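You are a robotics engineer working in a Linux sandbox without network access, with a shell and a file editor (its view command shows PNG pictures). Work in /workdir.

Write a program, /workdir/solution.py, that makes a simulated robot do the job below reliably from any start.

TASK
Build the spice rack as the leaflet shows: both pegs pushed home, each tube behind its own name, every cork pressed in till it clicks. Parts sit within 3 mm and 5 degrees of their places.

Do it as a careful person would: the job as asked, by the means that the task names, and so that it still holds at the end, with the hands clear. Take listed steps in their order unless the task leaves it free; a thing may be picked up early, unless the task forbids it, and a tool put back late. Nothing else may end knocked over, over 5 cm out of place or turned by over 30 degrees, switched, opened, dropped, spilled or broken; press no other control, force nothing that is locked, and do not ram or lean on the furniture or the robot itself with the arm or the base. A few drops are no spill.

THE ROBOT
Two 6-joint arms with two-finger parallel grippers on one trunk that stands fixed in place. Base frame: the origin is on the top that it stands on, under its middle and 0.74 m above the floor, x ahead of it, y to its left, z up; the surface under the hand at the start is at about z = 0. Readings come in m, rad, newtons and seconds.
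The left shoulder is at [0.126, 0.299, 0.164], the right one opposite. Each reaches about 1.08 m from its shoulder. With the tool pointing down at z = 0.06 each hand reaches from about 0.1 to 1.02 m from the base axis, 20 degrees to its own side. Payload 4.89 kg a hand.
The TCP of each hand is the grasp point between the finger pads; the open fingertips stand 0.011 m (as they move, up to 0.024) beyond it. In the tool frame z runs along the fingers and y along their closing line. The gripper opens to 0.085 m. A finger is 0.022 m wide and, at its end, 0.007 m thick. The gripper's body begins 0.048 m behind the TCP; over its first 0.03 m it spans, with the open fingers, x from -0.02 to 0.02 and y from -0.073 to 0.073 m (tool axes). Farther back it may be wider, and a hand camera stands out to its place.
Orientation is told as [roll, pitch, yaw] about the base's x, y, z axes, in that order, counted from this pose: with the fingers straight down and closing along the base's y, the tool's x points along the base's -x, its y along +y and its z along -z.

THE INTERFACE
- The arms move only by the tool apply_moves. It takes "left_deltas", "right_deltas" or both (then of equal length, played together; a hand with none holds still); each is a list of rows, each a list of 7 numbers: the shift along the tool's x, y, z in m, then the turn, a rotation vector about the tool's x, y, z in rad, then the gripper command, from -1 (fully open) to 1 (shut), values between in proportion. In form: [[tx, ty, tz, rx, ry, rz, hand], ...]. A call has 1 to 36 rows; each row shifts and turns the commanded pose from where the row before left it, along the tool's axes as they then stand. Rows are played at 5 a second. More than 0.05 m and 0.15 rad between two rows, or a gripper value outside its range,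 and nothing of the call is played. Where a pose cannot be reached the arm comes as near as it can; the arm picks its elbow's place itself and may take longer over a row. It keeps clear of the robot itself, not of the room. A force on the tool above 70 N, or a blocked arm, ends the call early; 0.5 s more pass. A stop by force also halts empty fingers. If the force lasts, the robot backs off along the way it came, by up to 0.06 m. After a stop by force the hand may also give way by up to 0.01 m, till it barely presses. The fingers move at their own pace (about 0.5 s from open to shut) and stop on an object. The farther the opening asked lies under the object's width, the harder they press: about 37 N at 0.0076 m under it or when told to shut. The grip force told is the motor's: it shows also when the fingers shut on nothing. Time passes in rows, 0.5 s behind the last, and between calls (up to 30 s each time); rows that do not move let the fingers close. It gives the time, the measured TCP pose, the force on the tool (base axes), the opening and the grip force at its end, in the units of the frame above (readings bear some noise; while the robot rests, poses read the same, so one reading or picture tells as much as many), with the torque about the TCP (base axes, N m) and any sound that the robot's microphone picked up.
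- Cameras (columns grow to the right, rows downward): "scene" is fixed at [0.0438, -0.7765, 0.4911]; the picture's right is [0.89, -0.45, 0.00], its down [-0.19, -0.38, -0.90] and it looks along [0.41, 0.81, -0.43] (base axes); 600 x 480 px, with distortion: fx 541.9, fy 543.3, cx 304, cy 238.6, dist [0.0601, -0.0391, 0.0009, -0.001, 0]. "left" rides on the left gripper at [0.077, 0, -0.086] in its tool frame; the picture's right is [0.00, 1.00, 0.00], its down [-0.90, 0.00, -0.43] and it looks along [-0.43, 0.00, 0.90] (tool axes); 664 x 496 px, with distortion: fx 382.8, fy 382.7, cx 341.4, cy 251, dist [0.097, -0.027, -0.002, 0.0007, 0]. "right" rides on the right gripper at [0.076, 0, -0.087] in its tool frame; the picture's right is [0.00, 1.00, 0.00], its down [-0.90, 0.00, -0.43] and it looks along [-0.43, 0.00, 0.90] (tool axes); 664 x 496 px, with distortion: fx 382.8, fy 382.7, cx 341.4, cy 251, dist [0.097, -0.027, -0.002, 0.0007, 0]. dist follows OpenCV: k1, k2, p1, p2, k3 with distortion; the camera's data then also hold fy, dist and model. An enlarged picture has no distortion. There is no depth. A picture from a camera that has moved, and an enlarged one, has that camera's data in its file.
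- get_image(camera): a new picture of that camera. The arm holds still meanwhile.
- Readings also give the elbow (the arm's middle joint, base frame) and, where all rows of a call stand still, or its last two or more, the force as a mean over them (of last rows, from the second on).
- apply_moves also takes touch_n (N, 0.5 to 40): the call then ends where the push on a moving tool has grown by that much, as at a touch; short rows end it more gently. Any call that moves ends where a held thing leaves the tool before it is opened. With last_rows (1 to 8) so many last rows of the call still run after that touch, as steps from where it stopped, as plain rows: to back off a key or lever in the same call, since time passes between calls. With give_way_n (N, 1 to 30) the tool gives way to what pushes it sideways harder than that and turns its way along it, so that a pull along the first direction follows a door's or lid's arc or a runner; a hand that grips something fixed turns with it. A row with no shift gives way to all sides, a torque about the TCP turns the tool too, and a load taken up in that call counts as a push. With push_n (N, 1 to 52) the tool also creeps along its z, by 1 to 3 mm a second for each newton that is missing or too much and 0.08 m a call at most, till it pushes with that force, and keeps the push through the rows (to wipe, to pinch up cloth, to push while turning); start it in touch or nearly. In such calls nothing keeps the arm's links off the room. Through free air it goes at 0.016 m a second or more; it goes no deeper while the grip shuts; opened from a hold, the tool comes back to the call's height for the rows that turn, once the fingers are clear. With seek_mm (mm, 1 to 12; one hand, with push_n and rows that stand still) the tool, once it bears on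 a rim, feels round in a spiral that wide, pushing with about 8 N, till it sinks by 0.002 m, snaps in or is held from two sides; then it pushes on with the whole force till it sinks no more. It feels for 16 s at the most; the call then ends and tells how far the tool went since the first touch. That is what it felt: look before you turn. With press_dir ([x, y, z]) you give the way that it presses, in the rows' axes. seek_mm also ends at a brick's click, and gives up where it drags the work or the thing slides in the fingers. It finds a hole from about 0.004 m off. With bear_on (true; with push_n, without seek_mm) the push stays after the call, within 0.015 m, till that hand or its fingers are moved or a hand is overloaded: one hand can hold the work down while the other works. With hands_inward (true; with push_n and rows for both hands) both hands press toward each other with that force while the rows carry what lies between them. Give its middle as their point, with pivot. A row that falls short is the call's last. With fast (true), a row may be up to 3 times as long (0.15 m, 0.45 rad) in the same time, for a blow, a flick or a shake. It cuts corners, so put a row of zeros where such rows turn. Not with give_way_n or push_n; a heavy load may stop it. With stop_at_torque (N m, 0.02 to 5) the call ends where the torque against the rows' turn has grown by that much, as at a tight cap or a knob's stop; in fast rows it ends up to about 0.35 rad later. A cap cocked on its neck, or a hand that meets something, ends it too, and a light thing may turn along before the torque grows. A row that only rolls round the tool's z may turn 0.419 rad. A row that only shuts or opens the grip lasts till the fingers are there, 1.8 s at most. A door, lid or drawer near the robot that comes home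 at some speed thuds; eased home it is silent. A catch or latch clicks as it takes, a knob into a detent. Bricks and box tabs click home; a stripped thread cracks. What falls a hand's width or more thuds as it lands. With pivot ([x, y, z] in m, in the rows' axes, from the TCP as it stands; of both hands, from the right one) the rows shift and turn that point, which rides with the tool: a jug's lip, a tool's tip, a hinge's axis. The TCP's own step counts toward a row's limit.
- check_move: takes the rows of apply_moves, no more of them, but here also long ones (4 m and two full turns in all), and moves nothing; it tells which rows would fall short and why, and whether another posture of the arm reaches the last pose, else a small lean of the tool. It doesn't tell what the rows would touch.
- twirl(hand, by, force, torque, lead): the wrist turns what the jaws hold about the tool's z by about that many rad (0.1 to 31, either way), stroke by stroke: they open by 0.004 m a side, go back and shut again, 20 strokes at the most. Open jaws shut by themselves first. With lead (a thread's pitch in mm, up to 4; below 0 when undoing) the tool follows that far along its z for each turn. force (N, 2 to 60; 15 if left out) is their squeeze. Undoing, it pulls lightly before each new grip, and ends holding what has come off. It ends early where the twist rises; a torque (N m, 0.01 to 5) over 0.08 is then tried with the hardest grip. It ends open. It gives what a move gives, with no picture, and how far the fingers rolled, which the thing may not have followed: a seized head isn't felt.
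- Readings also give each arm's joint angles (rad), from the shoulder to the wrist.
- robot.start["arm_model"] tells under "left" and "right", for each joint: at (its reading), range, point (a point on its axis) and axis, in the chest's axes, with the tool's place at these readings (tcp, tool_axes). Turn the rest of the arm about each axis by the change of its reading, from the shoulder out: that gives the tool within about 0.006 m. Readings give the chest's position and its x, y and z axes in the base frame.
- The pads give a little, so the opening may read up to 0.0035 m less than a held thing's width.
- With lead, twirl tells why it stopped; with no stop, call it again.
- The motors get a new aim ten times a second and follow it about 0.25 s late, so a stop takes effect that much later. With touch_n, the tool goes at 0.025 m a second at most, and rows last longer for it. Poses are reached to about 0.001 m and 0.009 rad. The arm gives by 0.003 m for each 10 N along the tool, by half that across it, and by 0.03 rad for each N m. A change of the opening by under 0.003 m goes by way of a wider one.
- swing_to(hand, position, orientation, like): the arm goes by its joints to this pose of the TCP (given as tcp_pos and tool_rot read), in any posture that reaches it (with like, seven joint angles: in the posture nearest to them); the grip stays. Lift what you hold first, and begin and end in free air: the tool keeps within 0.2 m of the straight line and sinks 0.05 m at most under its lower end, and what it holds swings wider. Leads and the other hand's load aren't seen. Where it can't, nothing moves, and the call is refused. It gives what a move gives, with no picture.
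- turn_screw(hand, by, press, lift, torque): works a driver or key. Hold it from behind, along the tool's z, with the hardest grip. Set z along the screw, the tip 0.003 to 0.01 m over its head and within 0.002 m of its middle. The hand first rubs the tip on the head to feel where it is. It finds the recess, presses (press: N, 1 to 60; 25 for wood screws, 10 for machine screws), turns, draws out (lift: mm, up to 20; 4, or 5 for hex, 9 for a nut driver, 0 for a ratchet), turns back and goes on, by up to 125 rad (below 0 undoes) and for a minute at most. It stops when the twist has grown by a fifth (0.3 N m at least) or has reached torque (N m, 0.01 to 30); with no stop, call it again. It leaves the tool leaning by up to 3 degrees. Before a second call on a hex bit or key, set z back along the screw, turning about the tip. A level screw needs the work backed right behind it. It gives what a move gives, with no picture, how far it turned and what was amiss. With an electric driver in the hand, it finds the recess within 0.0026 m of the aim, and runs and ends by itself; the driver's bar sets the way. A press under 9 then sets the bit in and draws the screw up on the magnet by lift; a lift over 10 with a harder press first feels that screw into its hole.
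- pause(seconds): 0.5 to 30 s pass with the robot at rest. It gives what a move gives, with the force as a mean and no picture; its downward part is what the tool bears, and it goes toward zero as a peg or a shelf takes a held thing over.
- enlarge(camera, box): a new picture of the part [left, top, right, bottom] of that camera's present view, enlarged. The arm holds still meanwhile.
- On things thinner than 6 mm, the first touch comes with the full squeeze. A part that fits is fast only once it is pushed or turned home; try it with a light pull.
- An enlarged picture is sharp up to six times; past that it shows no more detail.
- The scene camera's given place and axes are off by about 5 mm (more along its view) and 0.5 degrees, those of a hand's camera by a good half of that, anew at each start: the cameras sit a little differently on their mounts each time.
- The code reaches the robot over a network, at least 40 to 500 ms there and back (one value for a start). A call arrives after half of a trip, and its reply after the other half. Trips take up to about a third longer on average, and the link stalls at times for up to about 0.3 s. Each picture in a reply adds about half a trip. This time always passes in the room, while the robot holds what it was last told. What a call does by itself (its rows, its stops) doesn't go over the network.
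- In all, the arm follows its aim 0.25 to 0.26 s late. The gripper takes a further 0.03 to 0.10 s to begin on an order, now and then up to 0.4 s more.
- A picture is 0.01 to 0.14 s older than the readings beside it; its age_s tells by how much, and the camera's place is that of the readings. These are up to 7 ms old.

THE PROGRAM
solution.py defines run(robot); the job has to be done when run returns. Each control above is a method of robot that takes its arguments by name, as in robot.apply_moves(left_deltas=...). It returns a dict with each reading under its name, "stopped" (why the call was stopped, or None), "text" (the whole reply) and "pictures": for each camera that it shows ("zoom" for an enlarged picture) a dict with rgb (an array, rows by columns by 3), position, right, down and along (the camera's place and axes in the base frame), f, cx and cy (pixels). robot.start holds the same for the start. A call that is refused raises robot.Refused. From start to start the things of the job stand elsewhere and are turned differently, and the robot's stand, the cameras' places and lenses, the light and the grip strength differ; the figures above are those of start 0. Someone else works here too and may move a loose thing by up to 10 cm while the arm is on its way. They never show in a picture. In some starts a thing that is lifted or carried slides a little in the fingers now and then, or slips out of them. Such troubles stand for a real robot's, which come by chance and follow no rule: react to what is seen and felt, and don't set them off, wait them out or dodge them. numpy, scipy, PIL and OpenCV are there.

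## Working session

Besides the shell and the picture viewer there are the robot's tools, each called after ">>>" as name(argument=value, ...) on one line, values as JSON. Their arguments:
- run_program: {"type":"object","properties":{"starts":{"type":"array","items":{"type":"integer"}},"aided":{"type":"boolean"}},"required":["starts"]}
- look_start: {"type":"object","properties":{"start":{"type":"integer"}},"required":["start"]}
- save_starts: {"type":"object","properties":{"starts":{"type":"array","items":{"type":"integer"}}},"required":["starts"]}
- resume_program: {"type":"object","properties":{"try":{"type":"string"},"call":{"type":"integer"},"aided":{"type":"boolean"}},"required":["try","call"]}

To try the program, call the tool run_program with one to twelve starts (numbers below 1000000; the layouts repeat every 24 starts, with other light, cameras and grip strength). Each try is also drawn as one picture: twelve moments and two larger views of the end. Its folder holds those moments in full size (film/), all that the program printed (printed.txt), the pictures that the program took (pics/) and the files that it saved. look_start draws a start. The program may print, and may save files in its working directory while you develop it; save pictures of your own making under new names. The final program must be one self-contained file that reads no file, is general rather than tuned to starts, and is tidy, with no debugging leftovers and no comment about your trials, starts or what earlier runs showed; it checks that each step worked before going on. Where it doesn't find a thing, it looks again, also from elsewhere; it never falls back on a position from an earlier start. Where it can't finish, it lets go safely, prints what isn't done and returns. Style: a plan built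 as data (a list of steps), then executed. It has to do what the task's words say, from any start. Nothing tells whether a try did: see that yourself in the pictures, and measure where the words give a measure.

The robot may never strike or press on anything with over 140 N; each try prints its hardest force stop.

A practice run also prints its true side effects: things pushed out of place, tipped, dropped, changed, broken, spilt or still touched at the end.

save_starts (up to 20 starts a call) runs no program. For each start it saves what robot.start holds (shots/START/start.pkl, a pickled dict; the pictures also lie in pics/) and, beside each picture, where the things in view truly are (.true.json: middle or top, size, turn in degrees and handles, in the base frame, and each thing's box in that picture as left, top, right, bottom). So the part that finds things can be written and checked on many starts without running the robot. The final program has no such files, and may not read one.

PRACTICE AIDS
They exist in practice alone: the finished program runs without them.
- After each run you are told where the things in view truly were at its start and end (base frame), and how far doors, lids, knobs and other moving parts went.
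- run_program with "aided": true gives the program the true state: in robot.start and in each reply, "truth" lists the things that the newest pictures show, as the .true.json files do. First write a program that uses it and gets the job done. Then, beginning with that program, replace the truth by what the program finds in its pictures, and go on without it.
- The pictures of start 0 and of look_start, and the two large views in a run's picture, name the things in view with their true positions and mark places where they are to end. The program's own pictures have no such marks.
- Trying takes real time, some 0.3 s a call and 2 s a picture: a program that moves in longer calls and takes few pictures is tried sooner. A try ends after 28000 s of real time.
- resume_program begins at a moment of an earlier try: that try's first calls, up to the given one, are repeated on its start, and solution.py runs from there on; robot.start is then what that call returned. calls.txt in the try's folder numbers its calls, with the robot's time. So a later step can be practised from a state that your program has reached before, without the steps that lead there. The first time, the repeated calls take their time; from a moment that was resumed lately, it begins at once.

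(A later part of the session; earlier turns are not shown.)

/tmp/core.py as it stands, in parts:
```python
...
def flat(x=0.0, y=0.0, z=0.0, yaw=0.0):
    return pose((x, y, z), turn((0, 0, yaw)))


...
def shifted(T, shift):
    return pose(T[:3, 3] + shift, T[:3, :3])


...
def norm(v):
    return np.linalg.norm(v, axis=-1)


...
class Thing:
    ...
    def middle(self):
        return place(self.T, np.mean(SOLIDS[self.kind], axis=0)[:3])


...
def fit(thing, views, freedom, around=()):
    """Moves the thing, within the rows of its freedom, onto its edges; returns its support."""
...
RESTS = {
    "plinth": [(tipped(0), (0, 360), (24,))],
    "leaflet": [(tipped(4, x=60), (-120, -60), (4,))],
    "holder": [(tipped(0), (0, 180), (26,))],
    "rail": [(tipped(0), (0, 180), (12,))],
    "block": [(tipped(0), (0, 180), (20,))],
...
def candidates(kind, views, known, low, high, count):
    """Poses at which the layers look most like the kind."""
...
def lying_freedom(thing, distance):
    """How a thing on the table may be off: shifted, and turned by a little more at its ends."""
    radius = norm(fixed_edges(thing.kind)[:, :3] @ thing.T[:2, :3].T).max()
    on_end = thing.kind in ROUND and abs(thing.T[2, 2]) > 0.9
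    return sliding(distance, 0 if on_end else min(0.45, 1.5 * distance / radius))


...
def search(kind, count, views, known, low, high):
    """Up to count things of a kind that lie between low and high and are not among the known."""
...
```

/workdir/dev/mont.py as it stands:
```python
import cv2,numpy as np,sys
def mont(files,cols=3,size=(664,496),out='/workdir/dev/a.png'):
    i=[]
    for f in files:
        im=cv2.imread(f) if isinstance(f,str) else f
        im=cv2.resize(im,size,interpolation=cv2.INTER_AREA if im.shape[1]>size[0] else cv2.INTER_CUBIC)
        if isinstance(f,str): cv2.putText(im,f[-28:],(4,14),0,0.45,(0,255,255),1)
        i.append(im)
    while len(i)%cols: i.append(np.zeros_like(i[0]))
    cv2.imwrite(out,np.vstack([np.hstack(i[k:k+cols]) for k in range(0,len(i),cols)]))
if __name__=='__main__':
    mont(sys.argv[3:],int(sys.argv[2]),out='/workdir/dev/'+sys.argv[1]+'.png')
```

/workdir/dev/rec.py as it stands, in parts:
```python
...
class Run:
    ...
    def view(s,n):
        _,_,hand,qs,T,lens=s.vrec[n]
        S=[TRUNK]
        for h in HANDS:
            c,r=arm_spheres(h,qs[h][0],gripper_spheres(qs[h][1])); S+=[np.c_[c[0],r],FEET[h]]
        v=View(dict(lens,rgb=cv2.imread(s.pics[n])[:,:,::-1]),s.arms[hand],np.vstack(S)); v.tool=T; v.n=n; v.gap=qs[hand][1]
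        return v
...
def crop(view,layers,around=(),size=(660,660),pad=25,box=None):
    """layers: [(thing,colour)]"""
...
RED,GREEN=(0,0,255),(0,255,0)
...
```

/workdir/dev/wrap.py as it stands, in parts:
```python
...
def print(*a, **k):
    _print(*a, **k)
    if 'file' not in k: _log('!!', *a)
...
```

```bash
cd /workdir && awk '/== cork 2/,0' runs/024_start134/log.txt | grep -v "fit stands_out\|fit measure\|fit follow" | cut -c1-170 | head -90
```

```text
== cork 2 call 350 t=610
pick cork  at [ 384.9 -304.1   12.9] left cost 0.3 lean 0 call 352
   fit pick cork v[59] s=0.71 d=[ 0.5 -1.4  0.   0.   0.   0. ]
   call 355 t=619 left pick F=[-0.4 -0.1 -0.4] gap=0.0421
!! cork 2: the fingers did not shut on the cork
   fit take_stock block v[60, 61, 62] s=0.90 d=[-0.8 -0.3 -0.2 -2.2 -0.1  8.7]
   fit take_stock cork v[60, 61, 62] s=0.80 d=[0.6 0.  0.2 0.  0.  0. ]
   fit take_stock cork v[60, 61, 62] s=0.81 d=[ 0.9 -0.6  0.2  0.   0.   0. ]
   fit take_stock cork v[60, 61, 62] s=0.73 d=[ 1.2 -0.5  0.3  0.   0.   0. ]
stock {'plinth': 1, 'leaflet': 1, 'rail': 1, 'block': 1, 'holder': 1, 'tube': 7, 'upright': 2, 'peg': 2, 'cork': 7} [  20. -496.] [746. 690.]
pick cork  at [509.3 -88.4  12.9] right cost 0.2 lean 0 call 371
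   fit pick cork v[63] s=0.77 d=[-0.3 -0.1  0.   0.   0.   0. ]
   call 374 t=649 right pick F=[-0.6  0.9  0.6] gap=0.0427
   call 376 t=652 right pick F=[0.7 0.2 0.1] gap=0.0269
   HOLD cork v64 [ 0.2 -0.1 -0.   0.7 -0.6  0. ]
   call 381 t=660 right lead_in F=[ 0.8 -0.4  0.6] gap=0.0269
   call 386 t=666 right lead_in F=[ 0.  -0.5  6.7] gap=0.0269 heard: snap
   short -0.1
   out -1.0
== cork 3 call 389 t=669
pick cork  at [ 496.2 -159.8   12.9] right cost 0.2 lean 0 call 391
   fit pick cork v[66] s=0.78 d=[0.4 0.3 0.  0.  0.  0. ]
   call 394 t=678 right pick F=[0.2 0.6 0.1] gap=0.0425
   call 396 t=681 right pick F=[-0.1  0.4  0.1] gap=0.0267
   call 398 t=684 right travel F=[0.  0.2 0.1] gap=0.0001 heard: thud stopped in row 16 (right hand): the held thing left the tool; the commanded pose is now the measured
!! cork 3: the cork slipped out of the fingers
   fit take_stock block v[67, 68, 69] s=0.91 d=[ 1.7  1.1  0.4  0.9  0.  -3.5]
   fit take_stock holder v[67, 68, 69] s=0.89 d=[-0.2  0.3 -0.   0.8  0.  -3.3]
   fit take_stock cork v[67, 68, 69] s=0.81 d=[0.1 0.2 0.  0.  0.  0. ]
   fit take_stock cork v[67, 68, 69] s=0.77 d=[-0.8  0.5 -0.2  0.   0.   0. ]
   fit take_stock cork v[67, 68, 69] s=0.62 d=[-0.4  2.  -0.1  0.   0.   0. ]
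stock {'plinth': 1, 'leaflet': 1, 'rail': 1, 'block': 1, 'holder': 1, 'tube': 7, 'upright': 2, 'peg': 2, 'cork': 7} [  20. -496.] [746. 690.]
pick cork  at [515.6 103.5  12.9] left cost 0.3 lean 0 call 413
   fit pick cork v[70] s=0.39 d=[-1.8  1.1  0.   0.   0.   0. ]
!! cork 3: the cork is not where it was
   fit take_stock leaflet v[71, 72, 73] s=0.86 d=[ 0.1  1.8  0.  -1.1  0.   4.3]
   fit take_stock block v[71, 72, 73] s=0.92 d=[-0.4  0.6 -0.1  0.  -0.  -0.2]
   fit take_stock holder v[71, 72, 73] s=0.88 d=[ 0.5  0.5  0.1  1.  -0.  -4. ]
   fit take_stock cork v[71, 72, 73] s=0.67 d=[-0.4  0.4 -0.1  0.   0.   0. ]
   fit take_stock cork v[71, 72, 73] s=0.45 d=[0.5 1.1 0.1 0.  0.  0. ]
   fit take_stock cork v[71, 72, 73] s=0.63 d=[-0.9 -1.  -0.2  0.   0.   0. ]
stock {'plinth': 1, 'leaflet': 1, 'rail': 1, 'block': 1, 'holder': 1, 'tube': 7, 'upright': 2, 'peg': 2, 'cork': 6} [  20. -496.] [746. 690.]
pick cork  at [ 337.3 -334.7   12.9] left cost 0.3 lean 0 call 426
   fit pick cork v[74] s=0.73 d=[ 0.2 -1.4  0.   0.   0.   0. ]
   call 429 t=731 left pick F=[-0.5  0.2  0.5] gap=0.0429
   call 431 t=734 left pick F=[ 0.3  0.3 -0.2] gap=0.027
   HOLD cork v75 [-0.1 -0.4  0.  -0.8 -7.1 -0. ]
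   call 436 t=743 left lead_in F=[-0.4  0.4  0.5] gap=0.026
   call 441 t=749 left lead_in F=[ 1.5 -0.7  5.2] gap=0.026 heard: snap
   short -1.9
   out 0.9
== cork 4 call 444 t=752
pick cork  at [ 295.7 -124.9   12.9] left cost 0.3 lean 0 call 446
   fit pick cork v[77] s=0.70 d=[ 0.6 -0.8 -0.   0.   0.   0. ]
   call 449 t=761 left pick F=[-0.2  1.   0. ] gap=0.043
   call 451 t=764 left pick F=[0.8 0.3 0.2] gap=0.027
   HOLD cork v78 [-0.9 -0.4 -0.   1.4 -3.8 -0. ]
   call 456 t=772 left lead_in F=[ 0.   0.9 -0.6] gap=0.027
   call 461 t=778 left lead_in F=[ 0.3  0.  12.2] gap=0.0269 heard: snap
   short -0.3
   out -1.4
== cork 5 call 464 t=781
pick cork  at [518.8 102.8  12.9] left cost 0.3 lean 0 call 466
   fit pick cork v[80] s=0.43 d=[ 4.5  0.8 -0.   0.   0.   0. ]
!! cork 5: the cork is not where it was
   fit take_stock leaflet v[81, 82, 83] s=0.86 d=[ 0.5 -0.7  0.1  0.1  0.  -0.4]
   fit take_stock block v[81, 82, 83] s=0.91 d=[ 0.7  0.2  0.2 -0.9 -0.   3.6]
   fit take_stock holder v[81, 82, 83] s=0.87 d=[ 0.2 -0.2  0.1 -0.4 -0.   1.6]
   fit take_stock cork v[81, 82, 83] s=0.71 d=[0.4 0.3 0.1 0.  0.  0. ]
stock {'plinth': 1, 'leaflet': 1, 'rail': 1, 'block': 1, 'holder': 1, 'tube': 7, 'upright': 2, 'peg': 2, 'cork': 7} [  20. -496.] [746. 690.]
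pick cork  at [518.2 102.1  12.9] left cost 0.3 lean 0 call 479
   fit pick cork v[84] s=0.38 d=[ 4.   1.4 -0.   0.   0.   0. ]
!! cork 5: the cork is not where it was
   fit take_stock leaflet v[85, 86, 87] s=0.86 d=[-0.6  0.8 -0.2 -0.1  0.   0.4]
   fit take_stock block v[85, 86, 87] s=0.91 d=[-0.3 -0.2 -0.1 -0.4  0.   1.4]
   fit take_stock holder v[85, 86, 87] s=0.86 d=[-0.1  0.1 -0.   0.5  0.  -2.1]
   fit take_stock cork v[85, 86, 87] s=0.68 d=[-0.2  0.6 -0.1  0.   0.   0. ]
   fit take_stock cork v[85, 86, 87] s=0.65 d=[-2.3  1.8 -0.6  0.   0.   0. ]
stock {'plinth': 1, 'leaflet': 1, 'rail': 1, 'block': 1, 'holder': 1, 'tube': 7, 'upright': 2, 'peg': 2, 'cork': 7} [  20. -496.] [746. 690.]
pick cork  at [519.3 102.6  12.9] left cost 0.3 lean 0 call 492
   fit pick cork v[88] s=0.41 d=[4.8 0.8 0.  0.  0.  0. ]
!! cork 5: the cork is not where it was
   fit take_stock leaflet v[89, 90, 91] s=0.86 d=[ 0.  -0.4  0.   0.3  0.  -1. ]
   fit take_stock block v[89, 90, 91] s=0.91 d=[-0.  -0.  -0.   0.6  0.  -2.5]
   fit take_stock holder v[89, 90, 91] s=0.88 d=[-0.2 -0.5 -0.  -0.8 -0.   3.2]
   fit take_stock cork v[89, 90, 91] s=0.69 d=[-0.2 -0.6 -0.   0.   0.   0. ]
stock {'plinth': 1, 'leaflet': 1, 'rail': 1, 'block': 1, 'holder': 1, 'tube': 7, 'upright': 2, 'peg': 2, 'cork': 7} [  20. -496.] [746. 690.]
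pick cork  at [519.  102.5  12.9] left cost 0.3 lean 0 call 505
   fit pick cork v[92] s=0.39 d=[ 2.1  0.8 -0.   0.   0.   0. ]
!! cork 5: the cork is not where it was
```

```bash
cd /workdir && for s in 121 141 136 134 139 126; do echo "#### $s"; awk '/== upright 1/,/== tube 1/' runs/024_start$s/log.txt | grep -E "^==|HOLD|short|^!!|heard|pushed|^pick|check|out " | cut -c1-120 | sed 's/^ *//' | tr '\n' '|' | sed 's/|==/\n==/g; s/  */ /g'; echo; done | cut -c1-700
```

```text
#### 121
== upright 1 call 56 t=77|pick upright at [ 266.5 -298.8 56.9] left cost 0.2 lean 0 call 58|HOLD upright v17 [ -0.4 0.4 0. 1.5 -20.4 -0.1]|short 14.2|!! upright 1: stopped 14 mm short of its seat|HOLD upright v18 [-0.4 0. 0. 1.6 2.3 -1.5]|short 2.4|fit stands_out upright v[19] s=0.79 d=[-0.2 0.4 -0.3 2.3 -4. 0. ]|fit stands_out upright v[19] s=0.79 d=[-0.3 0.4 6.5 2.6 -4. 0. ]|out 0.5|pushed True|fit stands_out upright v[20] s=0.77 d=[ 0.1 0.3 -1.6 2.6 -4.6 -0. ]|fit stands_out upright v[20] s=0.76 d=[ 0.1 0.3 5.1 2.7 -3.7 -0.1]|out 1.6
== upright 2 call 94 t=160|pick upright at [ 451.9 -375. 56.9] right cost 0.6 lean 0 call 98|HOLD upright v22 [-1. 1. -0. 5. 4.1 -1. ]|short 0.1|fit stands_out upright v[23] s=0.77 d=[ 0.1 0.2 0.4 0.7 1.4 -0. ]|fit stands_out upright v[23] s=0.77 d=[ 0.2 0.2 7.3 0.7 -0.3 -0. ]|out -0.3
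== rail call 116 t=197|pick rail at [361.8 111.8 7. ] right cost 0.2 lean 0 call 118|HOLD rail v25 [-0.1 0.8 0. -1.6 -2.1 1.2]|short -0.1|fit stands_out rail v[26] s=0.81 d=[ 0.3 0.1 -0.8 1.3 5.1 -0. ]|fit stands_out rail v[26] s=0.81 d=[ 0.6 0.2 5.7 -1.8 7.8 -0. ]|fit stands_out rail v[26] s=0.53 d=[ 0.3 0.6 8.9 -10.3 -39.9 0.1]|fit stands_out rail v[26] s=0.16 d=[ 1.2 -0.2 1.6 -3. -8. 0. ]|out 1.3
== peg 1 call 136 t=229|pick peg at [443.6 221.1 8. ] right cost 0.6 lean 0 call 138|HOLD peg v28 [ 0.5 -0.2 -0.1 -1. 3.5 2.6]|short 25.9|!! peg 1: stopped 26 mm short of its seat|HOLD peg v29 [-0.2 0. 0.1 -1.1 -4.3 0.6]|short 13.4|fit stands_out peg v[30] s=0.08 d=[-1.5 -0.6 0. 4.9 3.9 0. ]|fit stands_out peg v[30] s=0.70 d=[-6. -0.5 0. -1.3 5.6 0. ]|fit stands_out peg v[30] s=0.70 d=[ 1. -0.5 0. 1.5 9. 0. ]|fit stands_out peg v[30] s=0.31 d=[-0.1 -0.4 0. 0.1 2.4 0. ]|out 13.0|pushed True|fit stands_out peg v[31] s=0.52 d=[-0.5 -0.3 0. -3.8 6.5 0. ]|fit stands_out peg v[31] s=0.30 d=[ 3.4 -0.2 -0.1 6. -4.4 -0. ]|fit stands_out peg v[31] s=0.16 d=[-0.7 -0.3 0. -0.1 1.9 -0. ]|fit stands_out p
== peg 2 call 174 t=287|pick peg at [441. 29.6 8. ] right cost 0.6 lean 0 call 176|!! peg 2: the fingers did not shut on the peg|pick peg at [409. -58.1 8. ] right cost 1.1 lean 0 call 197|HOLD peg v37 [-0.4 -0.4 0. -2.3 -0.4 -1.1]|short 14.3|fit stands_out peg v[38] s=0.18 d=[-1.7 -0.7 -0. -0.2 -2.6 0. ]|fit stands_out peg v[38] s=0.62 d=[-5.9 -0.7 0. 3.3 8.7 -0.1]|fit stands_out peg v[38] s=0.67 d=[ 0.1 -0.7 0. 5.6 8.5 -0.1]|fit stands_out peg v[38] s=0.60 d=[ 5.9 -0.8 0. 4.7 7.4 -0.1]|out 13.9|pushed True|fit stands_out peg v[39] s=0.48 d=[ 0. -0.7 -0. 6.9 -0.1 0. ]|fit stands_out peg v[39] s=0.36 d=[ 1.7 -0.6 0. 7.9 3.4 0. ]|fit stands_out peg v[39] s=0.20 d=[-1.3 -0.7 0. 5.5 1.3 -0.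 ]|f
== tube 1 call 222 t=367|
#### 141
== upright 1 call 56 t=75|pick upright at [ 475. -331.8 56.9] right cost 0.6 lean 0 call 60|HOLD upright v17 [-0.5 -0.6 -0. -0.4 6.7 2. ]|short 0.1|fit stands_out upright v[18] s=0.84 d=[ 0.6 -0.1 -1. 1.8 -4.8 -0. ]|fit stands_out upright v[18] s=0.84 d=[ 0.7 -0.1 6. 1.9 -3.9 -0. ]|out 1.0
== upright 2 call 78 t=138|pick upright at [ 263.1 -284.9 22. ] right cost 3.3 lean 135 call 80|HOLD upright v20 [ 0.6 -0.1 -0. -2.2 -2.3 1.3]|short 0.4|pick upright at [ 240. -160. 22.] left cost 4.6 lean 45 call 102|HOLD upright v22 [-1.5 0.3 0. 0.5 -5.7 -2.3]|short 1.0|fit stands_out upright v[23] s=0.59 d=[-0.1 -0.7 -0.1 5.3 9.3 -5.1]|fit stands_out upright v[23] s=0.49 d=[ 2.2 -0.7 3.1 2.7 7.8 -2.6]|out 0.2
== rail call 120 t=213|pick rail at [400. 84.4 7. ] left cost 0.3 lean 0 call 122|HOLD rail v25 [-0.2 -0.8 -0. -1.8 -4.1 -1.6]|short -0.1|fit stands_out rail v[26] s=0.92 d=[ 0.2 0. -0.3 -6.1 0.1 -0.1]|fit stands_out rail v[26] s=0.92 d=[ 0.2 -0. 6.6 -5.9 0.1 -0.1]|fit stands_out rail v[26] s=0.41 d=[ -0.2 -0.8 6.8 7.7 -30.5 -0.1]|fit stands_out rail v[26] s=0.22 d=[ 0.1 0.8 2.3 7.2 -17.2 -0. ]|out 0.4
== peg 1 call 140 t=246|pick peg at [462.8 16.9 8. ] right cost 1.1 lean 0 call 144|HOLD peg v28 [-0.8 0.9 -0. 1.9 2. 2. ]|short 36.5|!! peg 1: stopped 37 mm short of its seat|HOLD peg v29 [-0.4 -0.4 0.1 -0.1 -6.7 1.4]|short 13.8|fit stands_out peg v[30] s=0.18 d=[-1.6 -0.1 0. 4.5 5.5 -0. ]|fit stands_out peg v[30] s=0.64 d=[-5.7 -0.1 0.1 3.6 13.2 0. ]|fit stands_out peg v[30] s=0.64 d=[ 1.2 -0.2 0.1 4. 11.8 -0. ]|fit stands_out peg v[30] s=0.31 d=[-0. -0.2 0. 2.3 2.2 -0. ]|out 12.7|pushed True|fit stands_out peg v[31] s=0.50 d=[-0.3 -0.1 0. 7.6 11. 0. ]|fit stands_out peg v[31] s=0.37 d=[ 4.7 0.1 0.1 -2.7 -8.7 0. ]|fit stands_out peg v[31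] s=0.20 d=[ 0.8 0.2 0. -1.3 2.2 -0. ]|fit stands_out
== peg 2 call 180 t=308|pick peg at [469.8 251.3 8. ] right cost 1.3 lean 8 call 182|HOLD peg v33 [-0.3 0.7 0.1 0.7 -3.8 -1.6]|short 14.9|fit stands_out peg v[34] s=0.25 d=[-4.5 0.2 0.7 4.8 5.7 -0.6]|fit stands_out peg v[34] s=0.71 d=[-6. 0.3 0.9 6.6 2.1 -0.9]|fit stands_out peg v[34] s=0.73 d=[ 0.5 0.2 0. 5.6 16.3 -0.6]|fit stands_out peg v[34] s=0.53 d=[ 5. 0.3 -0.7 1.2 0.2 -0.2]|out 13.5|pushed True|fit stands_out peg v[35] s=0.47 d=[ 0.3 0.1 0. 13.6 2.8 -0. ]|fit stands_out peg v[35] s=0.25 d=[-2.5 -0.1 0. 13.6 2.7 -0. ]|fit stands_out peg v[35] s=0.24 d=[ 0.6 -0. 0. 8. 1.7 -0. ]|fit stands_out peg v[35] s=0.18 d=[-2.2 -0.1 0. 7. 1.4 -0. ]|out -0.3
== tube 1 call 207 t=351|
#### 136
== upright 1 call 56 t=82|pick upright at [ 537.4 -259.9 56.9] right cost 0.6 lean 0 call 60|HOLD upright v17 [-0.2 0.8 -0. -0.9 -0.1 0.9]|short -0.3|fit stands_out upright v[18] s=0.84 d=[-0.7 -0.2 1. 0.5 3.5 0. ]|fit stands_out upright v[18] s=0.85 d=[-0.8 -0.2 8.1 0.4 2.3 0. ]|out -1.1
== upright 2 call 78 t=146|pick upright at [ 123.3 -290.1 56.9] left cost 1.5 lean 0 call 84|HOLD upright v20 [-2. 1. -0. 3.5 -4. 2.9]|short -0.2|fit stands_out upright v[21] s=0.82 d=[-0.3 -0.2 1.9 -1.4 3.1 0. ]|fit stands_out upright v[21] s=0.81 d=[ 0.3 -0.3 6.7 -0.5 -0.6 0. ]|out -1.9
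== rail call 102 t=196|pick rail at [384.5 119.8 7. ] left cost 0.3 lean 0 call 104|HOLD rail v23 [ 0.5 1.4 0. -0.2 0.3 -7.8]|short 0.0|fit stands_out rail v[24] s=0.89 d=[-0.1 0. 0.3 -7.1 -1.3 0. ]|fit stands_out rail v[24] s=0.89 d=[-0.1 0. 7.3 -7.1 -1.3 -0. ]|fit stands_out rail v[24] s=0.46 d=[ -0.1 -0.7 8.8 -4.5 -41.1 0.2]|fit stands_out rail v[24] s=0.13 d=[ 1. 0. 2.5 2. -5. 0. ]|out -0.3
== peg 1 call 122 t=229|pick peg at [479.6 37.5 8. ] right cost 1.2 lean 0 call 126|HOLD peg v26 [-0.1 -0.1 -0.1 2. 5.3 2.9]|short 36.4|!! peg 1: stopped 36 mm short of its seat|HOLD peg v27 [ 0.7 -0.1 0.1 2.4 -8.1 -1.9]|short 15.1|fit stands_out peg v[28] s=0.15 d=[-2.1 -0.2 0. -4.9 2.1 0. ]|fit stands_out peg v[28] s=0.40 d=[-4. -0.2 0. -5.7 4.8 0.1]|fit stands_out peg v[28] s=0.71 d=[ -0.5 -0.1 0. -11.7 8.1 0.1]|fit stands_out peg v[28] s=0.55 d=[ 4.8 -0.2 -0. -8.9 0.1 0. ]|out 14.5|pushed True|fit stands_out peg v[29] s=0.60 d=[ 0.5 -0.3 0. 1.6 8.5 0. ]|fit stands_out peg v[29] s=0.25 d=[ 0.8 -0.2 0. -10.4 2.2 0. ]|fit stands_out peg v[29] s=0.23 d=[ 1.7 -0.3 0. -8.9 0.2 0. ]|fit stands_
== peg 2 call 162 t=297|pick peg at [492.3 250.3 8. ] right cost 0.8 lean 0 call 164|HOLD peg v31 [-0.1 -0.3 0.1 3.7 -3.5 -3.3]|short 37.4|!! peg 2: stopped 37 mm short of its seat|HOLD peg v32 [-0.5 0.3 -0.1 2.4 6.8 0.2]|short 21.1|fit stands_out peg v[33] s=0.15 d=[3.7 0.4 0.1 3.9 6.2 0. ]|fit stands_out peg v[33] s=0.32 d=[-3.9 0.2 -0. -1. 1.8 0. ]|fit stands_out peg v[33] s=0.71 d=[-5.9 0.2 0. -0.7 13.5 0.1]|fit stands_out peg v[33] s=0.71 d=[ 1.1 0.2 0.1 -0.2 18.1 0.1]|out 19.9|pushed True|fit stands_out peg v[34] s=0.47 d=[ 0. 0.1 0. -6.6 9.3 -0. ]|fit stands_out peg v[34] s=0.22 d=[ 0.5 0.2 0. -7.3 2.1 0. ]|fit stands_out peg v[34] s=0.17 d=[ 1.9 0.1 0. -3.5 1.6 0. ]|fit stands_out pe
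== tube 1 call 200 t=360|
#### 134
== upright 1 call 56 t=79|pick upright at [471.7 -26.9 56.9] left cost 0.0 lean 0 call 58|HOLD upright v17 [ 0.5 0.5 0. -1.4 3.1 0.2]|short 12.2|!! upright 1: stopped 12 mm short of its seat|HOLD upright v18 [-0.1 -0.4 0. 1.9 -0.3 -2.1]|short 12.5|!! upright 1: stopped 12 mm short of its seat|HOLD upright v19 [-0.1 0.5 0. 0.5 -0.6 -0.1]|short 0.1|fit stands_out upright v[20] s=0.78 d=[ 0.3 0. 0.2 2.1 -3.2 -0. ]|fit stands_out upright v[20] s=0.75 d=[ 0.5 -0. 5.9 1.5 -1. -0. ]|out -0.2
== upright 2 call 95 t=161|pick upright at [ 220.3 -125.1 56.9] left cost 0.2 lean 0 call 97|HOLD upright v22 [ 2. 0.5 0. 4.9 -0.2 1. ]|short 0.1|fit stands_out upright v[23] s=0.82 d=[0.2 0.1 0.5 2.6 0.5 0. ]|fit stands_out upright v[23] s=0.81 d=[ 0.6 0.1 5.7 2.6 -3.9 -0. ]|out -0.5
== rail call 115 t=193|pick rail at [394.7 99.3 7. ] left cost 0.3 lean 0 call 117|HOLD rail v25 [ 0.1 -0.6 0. -3.9 -1.6 -1.5]|short -0.1|fit stands_out rail v[26] s=0.90 d=[ 0. 0. -0.2 -7.5 1.2 0. ]|fit stands_out rail v[26] s=0.90 d=[ 0.1 0.1 6.8 -5.9 1.3 -0. ]|fit stands_out rail v[26] s=0.56 d=[ -0.1 -0. 10.4 4.4 -45.7 0.4]|fit stands_out rail v[26] s=0.10 d=[ 0.7 -0.4 -0.8 -2.6 11.9 -0.1]|out 0.2
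== peg 1 call 135 t=223|pick peg at [472.7 68.9 8. ] right cost 1.1 lean 0 call 139|HOLD peg v28 [-0.4 0.9 0. 1.5 -1.8 1.3]|short 14.6|fit stands_out peg v[29] s=0.22 d=[-4.4 0.4 -0. 4.5 0.7 0. ]|fit stands_out peg v[29] s=0.41 d=[-2.5 0.6 0. 2.4 2.5 0. ]|fit stands_out peg v[29] s=0.67 d=[-0.5 0.6 0.1 9.6 15. -0. ]|fit stands_out peg v[29] s=0.61 d=[ 5.3 0.6 0.1 10.2 8. 0. ]|out 14.5|pushed True|fit stands_out peg v[30] s=0.54 d=[ 0.2 0.5 0. 17.6 3.2 -0. ]|fit stands_out peg v[30] s=0.25 d=[ 0.6 0.6 0. 11. 3.1 -0. ]|fit stands_out peg v[30] s=0.19 d=[ 3.3 0.6 0. 5.1 1.5 -0. ]|fit stands_out peg v[30] s=0.21 d=[-1.9 -0. -0. 10.7 -0.2 0. ]|out -0.2
== peg 2 call 164 t=271|pick peg at [467.4 225.9 8. ] right cost 0.9 lean 0 call 167|HOLD peg v32 [ 1.2 0.7 0. 0. -0.6 -0.4]|short 14.5|fit stands_out peg v[33] s=0.21 d=[-2.1 -0.5 -0. 1.9 -2.6 0. ]|fit stands_out peg v[33] s=0.44 d=[-3.2 -0.4 -0. 1.1 -3.5 0. ]|fit stands_out peg v[33] s=0.76 d=[-1.1 -0.5 0.1 3.7 11. 0.1]|fit stands_out peg v[33] s=0.66 d=[ 4.8 -0.5 0.1 3.8 13.7 0.1]|out 15.1|pushed True|fit stands_out peg v[34] s=0.51 d=[ 0.2 0.3 0. 16.3 3.6 0.1]|fit stands_out peg v[34] s=0.27 d=[ 0.8 0.1 0. 21.1 4.7 0.1]|fit stands_out peg v[34] s=0.17 d=[-3.6 -0. 0. 16.5 0.3 0.1]|fit stands_out peg v[34] s=0.20 d=[-2.2 0.1 0. 5.6 1. 0. ]|out -0.2
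== tube 1 call 191 t=323|
#### 139
== upright 1 call 56 t=84|pick upright at [ 241.5 -191.2 56.9] left cost 0.1 lean 0 call 58|HOLD upright v17 [ 0.4 -0.5 0. 1.4 1.8 -3.3]|short -0.0|fit stands_out upright v[18] s=0.76 d=[ 0.8 -0.2 -1.3 2. -3.2 -0. ]|fit stands_out upright v[18] s=0.76 d=[ 0.8 -0.3 5.6 1.9 -3.6 -0. ]|out 1.3
== upright 2 call 76 t=144|pick upright at [208.5 48.4 56.9] left cost 0.1 lean 0 call 78|HOLD upright v20 [ 0. 0. -0. 4.5 3.5 0.7]|short -0.1|fit stands_out upright v[21] s=0.74 d=[ 0.5 -0.4 -0.4 0.3 -1.6 -0. ]|fit stands_out upright v[21] s=0.74 d=[ 0.5 -0.5 6.5 0.2 -1.7 -0. ]|out 0.4
== rail call 96 t=176|pick rail at [398.4 71.2 7. ] left cost 0.3 lean 0 call 98|HOLD rail v23 [ 0.2 -0.5 -0. 0.5 3.2 -1.1]|short 0.2|fit stands_out rail v[24] s=0.90 d=[ 0. 0. -0.2 -3.1 3.3 0. ]|fit stands_out rail v[24] s=0.90 d=[ 0. 0. 6.8 -3.2 3.4 -0. ]|fit stands_out rail v[24] s=0.44 d=[ -0.1 -0.6 7.6 -4.3 -51.2 -0. ]|fit stands_out rail v[24] s=0.13 d=[ 0.8 0. 3.2 -9.4 -6.5 0.1]|out 0.2
== peg 1 call 116 t=209|pick peg at [461.8 -32.2 8. ] left cost 0.7 lean 0 call 118|!! peg 1: the fingers did not shut on the peg|pick peg at [482.5 77.7 8. ] right cost 0.6 lean 0 call 137|HOLD peg v30 [ 0.4 0.9 0.1 2.3 -8.1 -4.6]|short 20.2|fit stands_out peg v[31] s=0.26 d=[ 3.7 -0.3 0. 1.6 4.6 0. ]|fit stands_out peg v[31] s=0.38 d=[-4.3 -0.3 -0. -3. 2.6 -0. ]|fit stands_out peg v[31] s=0.71 d=[-5.2 -0.4 0. 1.7 14.3 0.1]|fit stands_out peg v[31] s=0.71 d=[ 1.8 -0.4 0.1 1.8 14.2 0.1]|out 19.2|pushed True|fit stands_out peg v[32] s=0.47 d=[ 0.6 -0.2 0.1 16.3 11.7 -0. ]|fit stands_out peg v[32] s=0.23 d=[ 1.2 -0.3 0. 14.8 3.7 -0. ]|fit stands_out peg v[32] s=0.12 d=[-6.3 -0.6 0.1 10.1 0.9 -
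== peg 2 call 162 t=286|!! peg 2: no way to grip the peg and bring it to its seat|!! peg 2: no way to grip the peg and bring it to its seat|!! peg 2: no way to grip the peg and bring it to its seat|!! peg 2: no way to grip the peg and bring it to its seat|!! peg 2: no way to grip the peg and bring it to its seat|!! peg 2: no way to grip the peg and bring it to its seat|!! peg 2: no way to grip the peg and bring it to its seat|!! Not done: peg 2, tube 1, tube 2, tube 3, tube 4, tube 5, tube 6, tube 7, cork 1, cork 2, cork 3, cork 4, cork 5, cork|
#### 126
== upright 1 call 56 t=84|pick upright at [203. -51.6 56.9] left cost 0.2 lean 0 call 58|HOLD upright v17 [-0.3 0.1 0. -2. 5.8 0.5]|short 0.3|fit stands_out upright v[18] s=0.81 d=[ 0.5 0. -1.5 -0.6 -3.7 0. ]|fit stands_out upright v[18] s=0.81 d=[ 0.6 0.1 5.5 -0.6 -4. 0. ]|out 1.5
== upright 2 call 76 t=140|pick upright at [ 325. -377.3 56.9] right cost 0.6 lean 0 call 80|HOLD upright v20 [ 0.1 0.2 0. 9.4 -2. 1.3]|short 0.1|fit stands_out upright v[21] s=0.84 d=[-0.3 -0.2 0.1 4.1 -0.4 0. ]|fit stands_out upright v[21] s=0.84 d=[-0.3 -0.2 7. 3.9 -1.4 -0. ]|out -0.0
== rail call 98 t=180|pick rail at [408.9 7.1 7. ] right cost 0.3 lean 0 call 100|HOLD rail v23 [-0. 0.2 -0. -0. 1. 4.2]|short -0.2|fit stands_out rail v[24] s=0.86 d=[-0.1 -0. 0.1 3.6 1.8 -0. ]|fit stands_out rail v[24] s=0.86 d=[-0.1 -0. 7.1 1.9 1.8 -0. ]|fit stands_out rail v[24] s=0.44 d=[ -0.2 0.6 8.1 1.6 -34.2 -0.1]|fit stands_out rail v[24] s=0.21 d=[ -0.5 0.9 5.5 10.8 -32. -0.2]|out -0.1
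== peg 1 call 118 t=213|pick peg at [480.9 -66.4 8. ] right cost 0.7 lean 0 call 120|HOLD peg v26 [ 0.1 -0.2 0.2 3.1 -8.7 -2.7]|short 13.7|fit stands_out peg v[27] s=0.11 d=[-0.7 0.1 0. 0.9 5.7 0.1]|fit stands_out peg v[27] s=0.47 d=[-2.9 0.2 -0. -0.6 0.9 -0. ]|fit stands_out peg v[27] s=0.73 d=[-0.8 0.2 0.1 -1.4 13.2 0.1]|fit stands_out peg v[27] s=0.55 d=[4.6 0.2 0.1 0.4 3. 0. ]|out 14.8|pushed True|fit stands_out peg v[28] s=0.61 d=[ 0.1 -0.3 0. 2.6 5.7 -0. ]|fit stands_out peg v[28] s=0.29 d=[ 1.1 -0.3 0. -1.9 0.6 -0. ]|fit stands_out peg v[28] s=0.22 d=[ 2.4 -0.3 0. -4.1 0.1 -0. ]|fit stands_out peg v[28] s=0.20 d=[-2.4 -0.5 0. 3. 0.9 0. ]|out -0.1
== peg 2 call 145 t=259|pick peg at [472.4 170.5 8. ] right cost 0.9 lean 0 call 148|HOLD peg v30 [ 0.4 -0.3 0.2 0.8 -10.3 -1.7]|short 13.4|fit stands_out peg v[31] s=0.17 d=[-2.6 0.1 -0. -5.3 1.4 -0. ]|fit stands_out peg v[31] s=0.40 d=[ -3.1 0.1 -0. -10.1 1.1 -0.1]|fit stands_out peg v[31] s=0.68 d=[-1.3 0. 0. -9.4 12.9 -0.2]|fit stands_out peg v[31] s=0.55 d=[ 4. -0. 0.1 -8. 12.3 -0.2]|out 15.3|pushed True|fit stands_out peg v[32] s=0.60 d=[-0.8 0. 0.1 -1.5 15.7 -0. ]|fit stands_out peg v[32] s=0.41 d=[ 2.7 -0. -0. 6.6 -8.1 0. ]|fit stands_out peg v[32] s=0.22 d=[ 3.1 0.1 0. -3.3 1.8 -0. ]|fit stands_out peg v[32] s=0.16 d=[-3. 0.1 -0. 1.2 0.9 0. ]|out 0.8
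== tube 1 call 174 t=318|
```

```bash
cd /workdir && cat > dev/sum.py <<'E'
import sys,re,glob
def summ(f,full):
    out=[];cur=None
    for l in open(f):
        l=l.strip()
        if l.startswith('=='): cur=[l.split(' call')[0][3:]+'@'+l.split('call ')[1].split()[0]]; out.append(cur); continue
        if cur is None: continue
        if l.startswith('pick'): m=re.search(r'\] (\w)\w+ cost (\S+) lean (\d+)',l); cur.append(m[1].upper()+(f'/{m[3]}' if m[3]!='0' else ''))
        elif l.startswith('HOLD'):
            d=[float(x) for x in re.findall(r'-?\d+\.\d*',l.split('[')[1])]
            if max(map(abs,d[:3]))>2 or max(map(abs,d[3:]))>25: cur.append(f'HOLD{l.split()[2]}{d}')
        elif l.startswith('short'): cur.append('s'+l.split()[1])
        elif l.startswith('out'): cur.append('o'+l.split()[1])
        elif l.startswith('pushed'): cur.append('P'+l.split()[1][0])
        elif l.startswith('!!'): cur.append('!'+l.split(': ',1)[-1][:40])
        elif l.startswith('check'): cur.append('chk')
        elif l.startswith('call'):
            F=[float(x) for x in re.findall(r'-?\d+\.\d*',l.split('F=')[1].split(']')[0])]; n=sum(x*x for x in F)**.5
            if 'heard' in l: cur.append(l.split('heard: ')[1].split()[0][:5])
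            if n>15: cur.append(f'F{n:.0f}')
    print('#',f.split('/')[-2],' | '.join(' '.join(c) for c in out if full or any(x[0] in '!HF' or x=='chk' or x=='PF' or (x[0]=='P' and not c[0].startswith('peg')) or x[:2] in('R/','L/') and int(x[2:])>20 for x in c[1:])))
for a in sys.argv[1:]:
    if a!='-f':
        for f in sorted(glob.glob(f'/workdir/runs/{a}*/log.txt')): summ(f,'-f' in sys.argv)
E
python3 dev/sum.py 024; python3 dev/tiles.py 024_start134:70:pick 024_start134:80:pick 024_start134:84:pick; cat dev/tiles.py
```

```text
# 024_start121 upright 1@56 L s14.2 !stopped 14 mm short of its seat s2.4 o0.5 PT o1.6 | peg 1@136 R s25.9 !stopped 26 mm short of its seat s13.4 o13.0 PT o0.5 | peg 2@174 R !the fingers did not shut on the peg R s14.3 o13.9 PT o-0.0 | cork 1@364 L !the cork slipped out of the fingers R HOLDv66[-2.1, 1.1, -0.0, 0.2, -0.1, 0.0] snap s-1.4 o3.4 | cork 6@488 chk chk chk chk chk chk R/45 HOLDv81[2.6, 0.7, -3.0, -0.2, 9.5, -0.2] snap s4.0 o5.0 | cork 7@516 R/135 HOLDv84[-2.4, 0.7, 0.0, -0.6, -7.6, 0.7] s-1.6 L/45 snap s0.1 o-0.6 !!! The rack is built.
# 024_start126 cork 7@436 L/8 snap s0.1 o1.8 !!! The rack is built.
# 024_start134 upright 1@56 L s12.2 !stopped 12 mm short of its seat s12.5 !stopped 12 mm short of its seat s0.1 o-0.2 | cork 2@350 L !the fingers did not shut on the cork R snap s-0.1 o-1.0 | cork 3@389 R thud !the cork slipped out of the fingers L !the cork is not where it was L snap s-1.9 o0.9 | cork 5@464 L !the cork is not where it was L !the cork is not where it was L !the cork is not where it was L !the cork is not where it was L !the cork is not where it was L !the cork is not where it was L !the cork is not where it was !cork 5, cork 6, cork 7
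# 024_start136 peg 1@122 R s36.4 !stopped 36 mm short of its seat s15.1 o14.5 PT o-0.5 | peg 2@162 R s37.4 !stopped 37 mm short of its seat s21.1 o19.9 PT o-0.0 | cork 7@458 R snap s-0.4 o-0.4 !!! The rack is built.
# 024_start139 peg 1@116 L !the fingers did not shut on the peg R s20.2 o19.2 PT o-0.6 | peg 2@162 !no way to grip the peg and bring it to i !no way to grip the peg and bring it to i !no way to grip the peg and bring it to i !no way to grip the peg and bring it to i !no way to grip the peg and bring it to i !no way to grip the peg and bring it to i !no way to grip the peg and bring it to i !peg 2, tube 1, tube 2, tube 3, tube 4, t
# 024_start141 upright 2@78 R/135 s0.4 L/45 s1.0 o0.2 | peg 1@140 R s36.5 !stopped 37 mm short of its seat s13.8 o12.7 PT o0.3 | tube 3@249 L HOLDv43[-1.0, 0.1, 5.4, 9.9, -3.6, 0.1] s-0.1 o1.8 | cork 7@467 L/15 snap s-0.3 o-1.1 !!! The rack is built.
import sys; sys.path.insert(0,'/workdir/dev')
from rec import *
def tile(run,n,who,size=(660,660)):
    v=run.view(n); g=run.fits_of(n,who); f=max(g,key=lambda f:f[9])
    return crop(v,[(Thing(f[2],g[0][3]),RED),(Thing(f[2],f[4]),GREEN)],[Thing(k,T) for k,T in f[8]],size)
if __name__=='__main__':
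    ims=[]
    for a in sys.argv[1:]:
        r,n,who=a.split(':'); ims.append(tile(Run(r),int(n),who))
    mont(ims,min(3,len(ims)),(660,660))
```

View /workdir/dev/a.png

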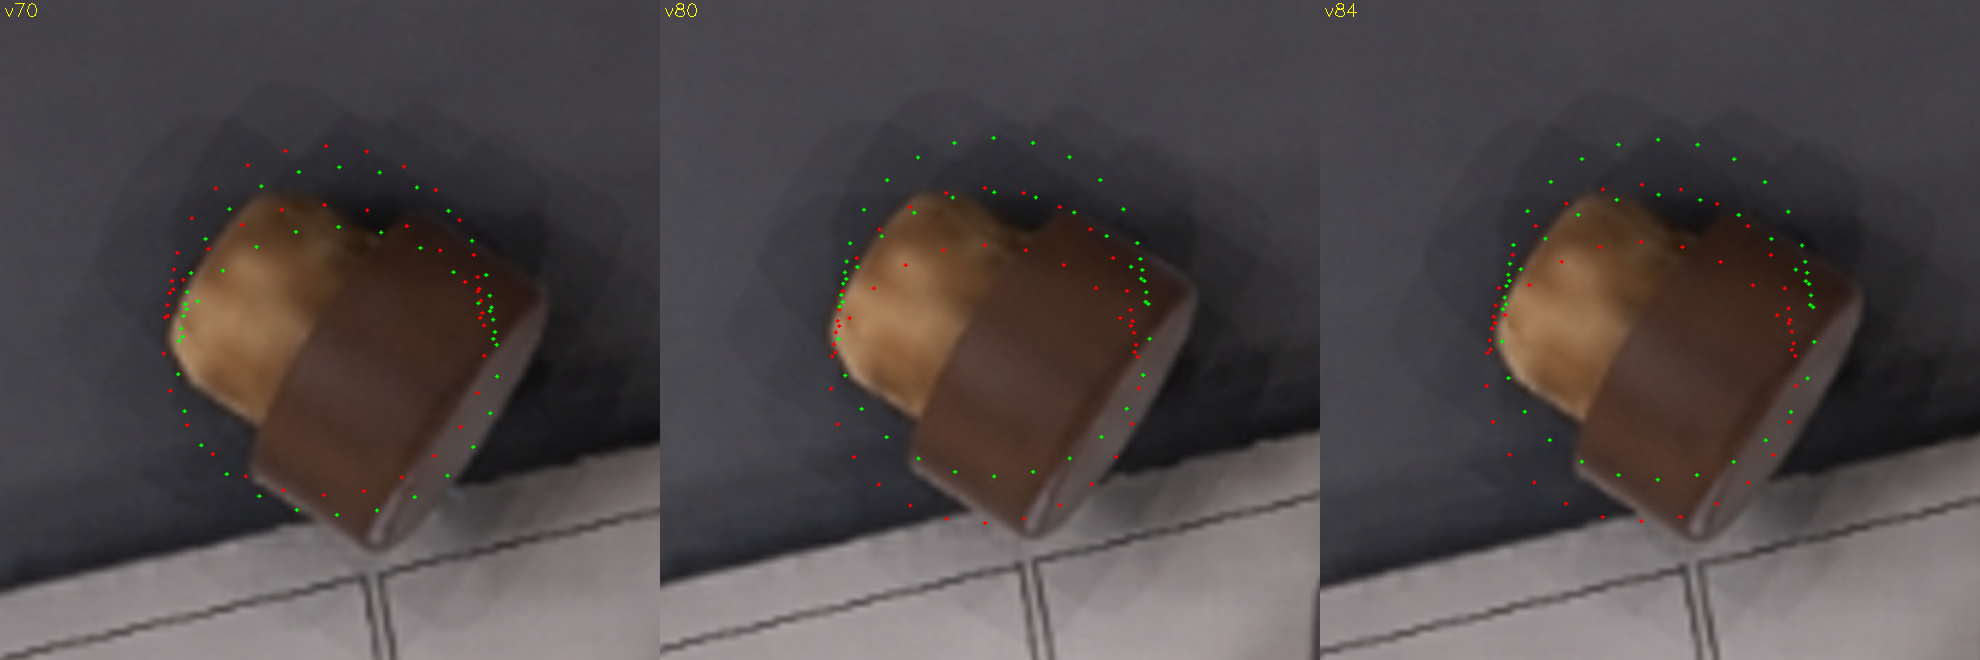

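```bash
cd /workdir && cat > /tmp/u1.py <<'E'
import sys; sys.path.insert(0,'/workdir/dev')
from rec import *
r=Run('024_start134'); st=r.states[-1]; K=[Thing(k,T) for k,T,_,_ in st[3]]
K=[t for t in K if norm(t.middle-(.519,.103,.013))>.02]
for ns in ((67,68,69),(71,72,73),(81,82,83),(70,),(80,)):
    V=[r.view(n) for n in ns]
    out=[]
    for T in candidates('cork',V,K,np.array([.42,0]),np.array([.62,.2]),5):
        t=Thing('cork',T); s=fit(t,V,lying_freedom(t,.008),K); out.append((round(s,2),round(T[2,2]),round(np.degrees(np.arctan2(t.T[1,2],t.T[0,2]))) if abs(T[2,2])<.5 else '',(t.middle[:2]*1e3).round().tolist()))
    print(ns,sorted(out,reverse=True,key=lambda o:o[0])[:6])
    out=[]
    for yaw in np.radians(np.arange(0,360,30)):
        t=Thing('cork',flat(yaw=yaw)@RESTS['cork'][2][0]); t.T=shifted(t.T,((.519,.103,0)-t.middle)*[1,1,0]); s=fit(t,V,lying_freedom(t,.008),K); out.append((round(s,2),round(np.degrees(np.arctan2(t.T[1,2],t.T[0,2]))),(t.middle[:2]*1e3).round().tolist()))
    print('    ',sorted(out,reverse=True,key=lambda o:o[0])[:3])
E
python3 /tmp/u1.py
```

```text
(67, 68, 69) [(0.52, 1, '', [515.0, 103.0]), (0.42, 0, -58, [518.0, 106.0]), (0.4, -1, '', [521.0, 102.0]), (0.4, 0, 37, [516.0, 102.0]), (0.37, 0, 126, [523.0, 97.0]), (0.27, 0, -153, [523.0, 107.0])]
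     [(0.43, -55, [518.0, 106.0]), (0.41, -51, [517.0, 106.0]), (0.39, 36, [517.0, 102.0])]
(71, 72, 73) [(0.61, 1, '', [518.0, 103.0]), (0.43, -1, '', [518.0, 102.0]), (0.39, 0, 49, [518.0, 101.0]), (0.36, 0, -53, [518.0, 105.0]), (0.31, 0, 128, [515.0, 103.0]), (0.27, 0, 167, [525.0, 104.0])]
     [(0.41, 47, [519.0, 103.0]), (0.39, 44, [519.0, 103.0]), (0.36, -53, [518.0, 105.0])]
(81, 82, 83) [(0.59, 1, '', [518.0, 102.0]), (0.44, -1, '', [518.0, 102.0]), (0.4, 0, 51, [518.0, 100.0]), (0.37, 0, -53, [519.0, 104.0]), (0.27, 0, 166, [525.0, 103.0]), (0.26, 0, 120, [516.0, 104.0])]
     [(0.38, 41, [518.0, 100.0]), (0.38, 52, [518.0, 100.0]), (0.37, -53, [519.0, 104.0])]
(70,) [(0.43, 1, '', [516.0, 104.0]), (0.42, 0, -57, [518.0, 107.0]), (0.37, -1, '', [522.0, 102.0]), (0.35, 0, 45, [520.0, 103.0]), (0.35, 0, 137, [523.0, 100.0]), (0.25, 0, -167, [524.0, 105.0])]
     [(0.43, -57, [518.0, 106.0]), (0.37, 141, [524.0, 100.0]), (0.33, 44, [520.0, 103.0])]
(80,) [(0.43, 1, '', [515.0, 105.0]), (0.37, 0, 139, [523.0, 100.0]), (0.37, 0, -58, [518.0, 107.0]), (0.33, -1, '', [522.0, 102.0]), (0.32, 0, 44, [520.0, 103.0]), (0.24, 0, -149, [524.0, 108.0])]
     [(0.4, -57, [518.0, 107.0]), (0.37, 140, [523.0, 100.0]), (0.35, 123, [523.0, 96.0])]
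```

```bash
cd /workdir && cat > /tmp/u2.py <<'E'
import sys; sys.path.insert(0,'/workdir/dev')
from rec import *
r=Run('024_start134'); st=r.states[-1]; K=[Thing(k,T) for k,T,_,_ in st[3]]
K=[t for t in K if norm(t.middle-(.519,.103,.013))>.02]
t=Thing('cork',flat(yaw=np.radians(90-51))@RESTS['cork'][2][0]); t.T=shifted(t.T,((.521,.103,0)-t.middle)*[1,1,0]); print(t.T)
u=Thing('cork',t.T); V=[r.view(n) for n in (70,80,82)]; print(fit(u,V[:2],lying_freedom(u,.003),[]),u.middle)
mont([crop(v,[(t,RED),(u,GREEN)],[],pad=15) for v in V],3,(660,660))
E
python3 /tmp/u2.py
```

```text
[[ 0.78 -0.    0.63  0.51]
 [ 0.63  0.   -0.78  0.11]
 [ 0.    1.    0.    0.01]
 [ 0.    0.    0.    1.  ]]
0.41142530676611705 [0.52 0.11 0.01]
```

View /workdir/dev/a.png

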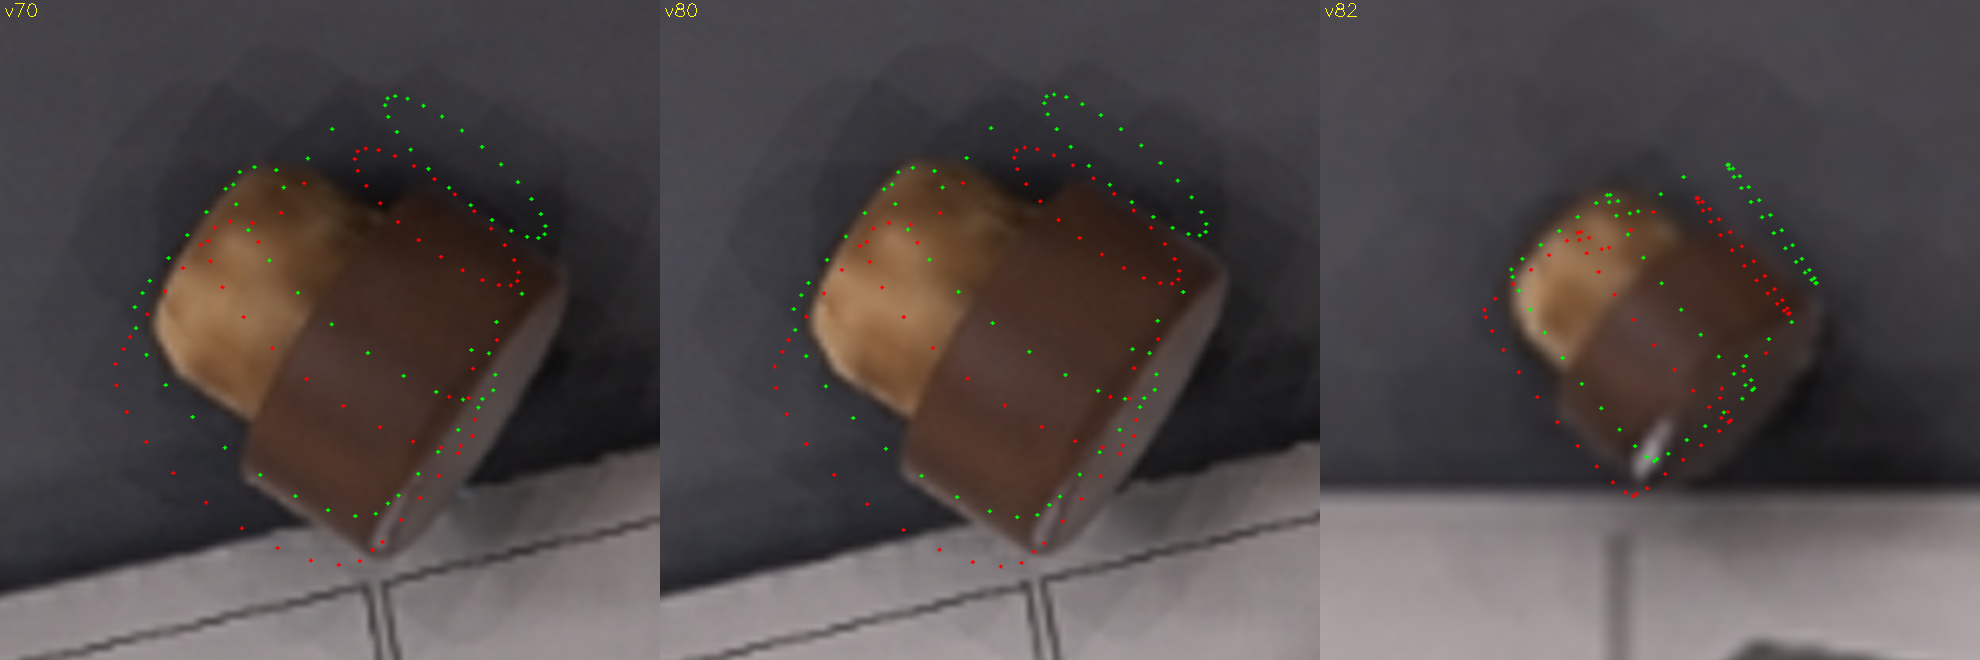

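```bash
cd /workdir && sed -i 's/90-51/180-51/' /tmp/u2.py && python3 /tmp/u2.py
```

```text
[[-0.63 -0.    0.78  0.51]
 [ 0.78 -0.    0.63  0.09]
 [ 0.    1.    0.    0.01]
 [ 0.    0.    0.    1.  ]]
0.32802086585881157 [0.52 0.1  0.01]
```

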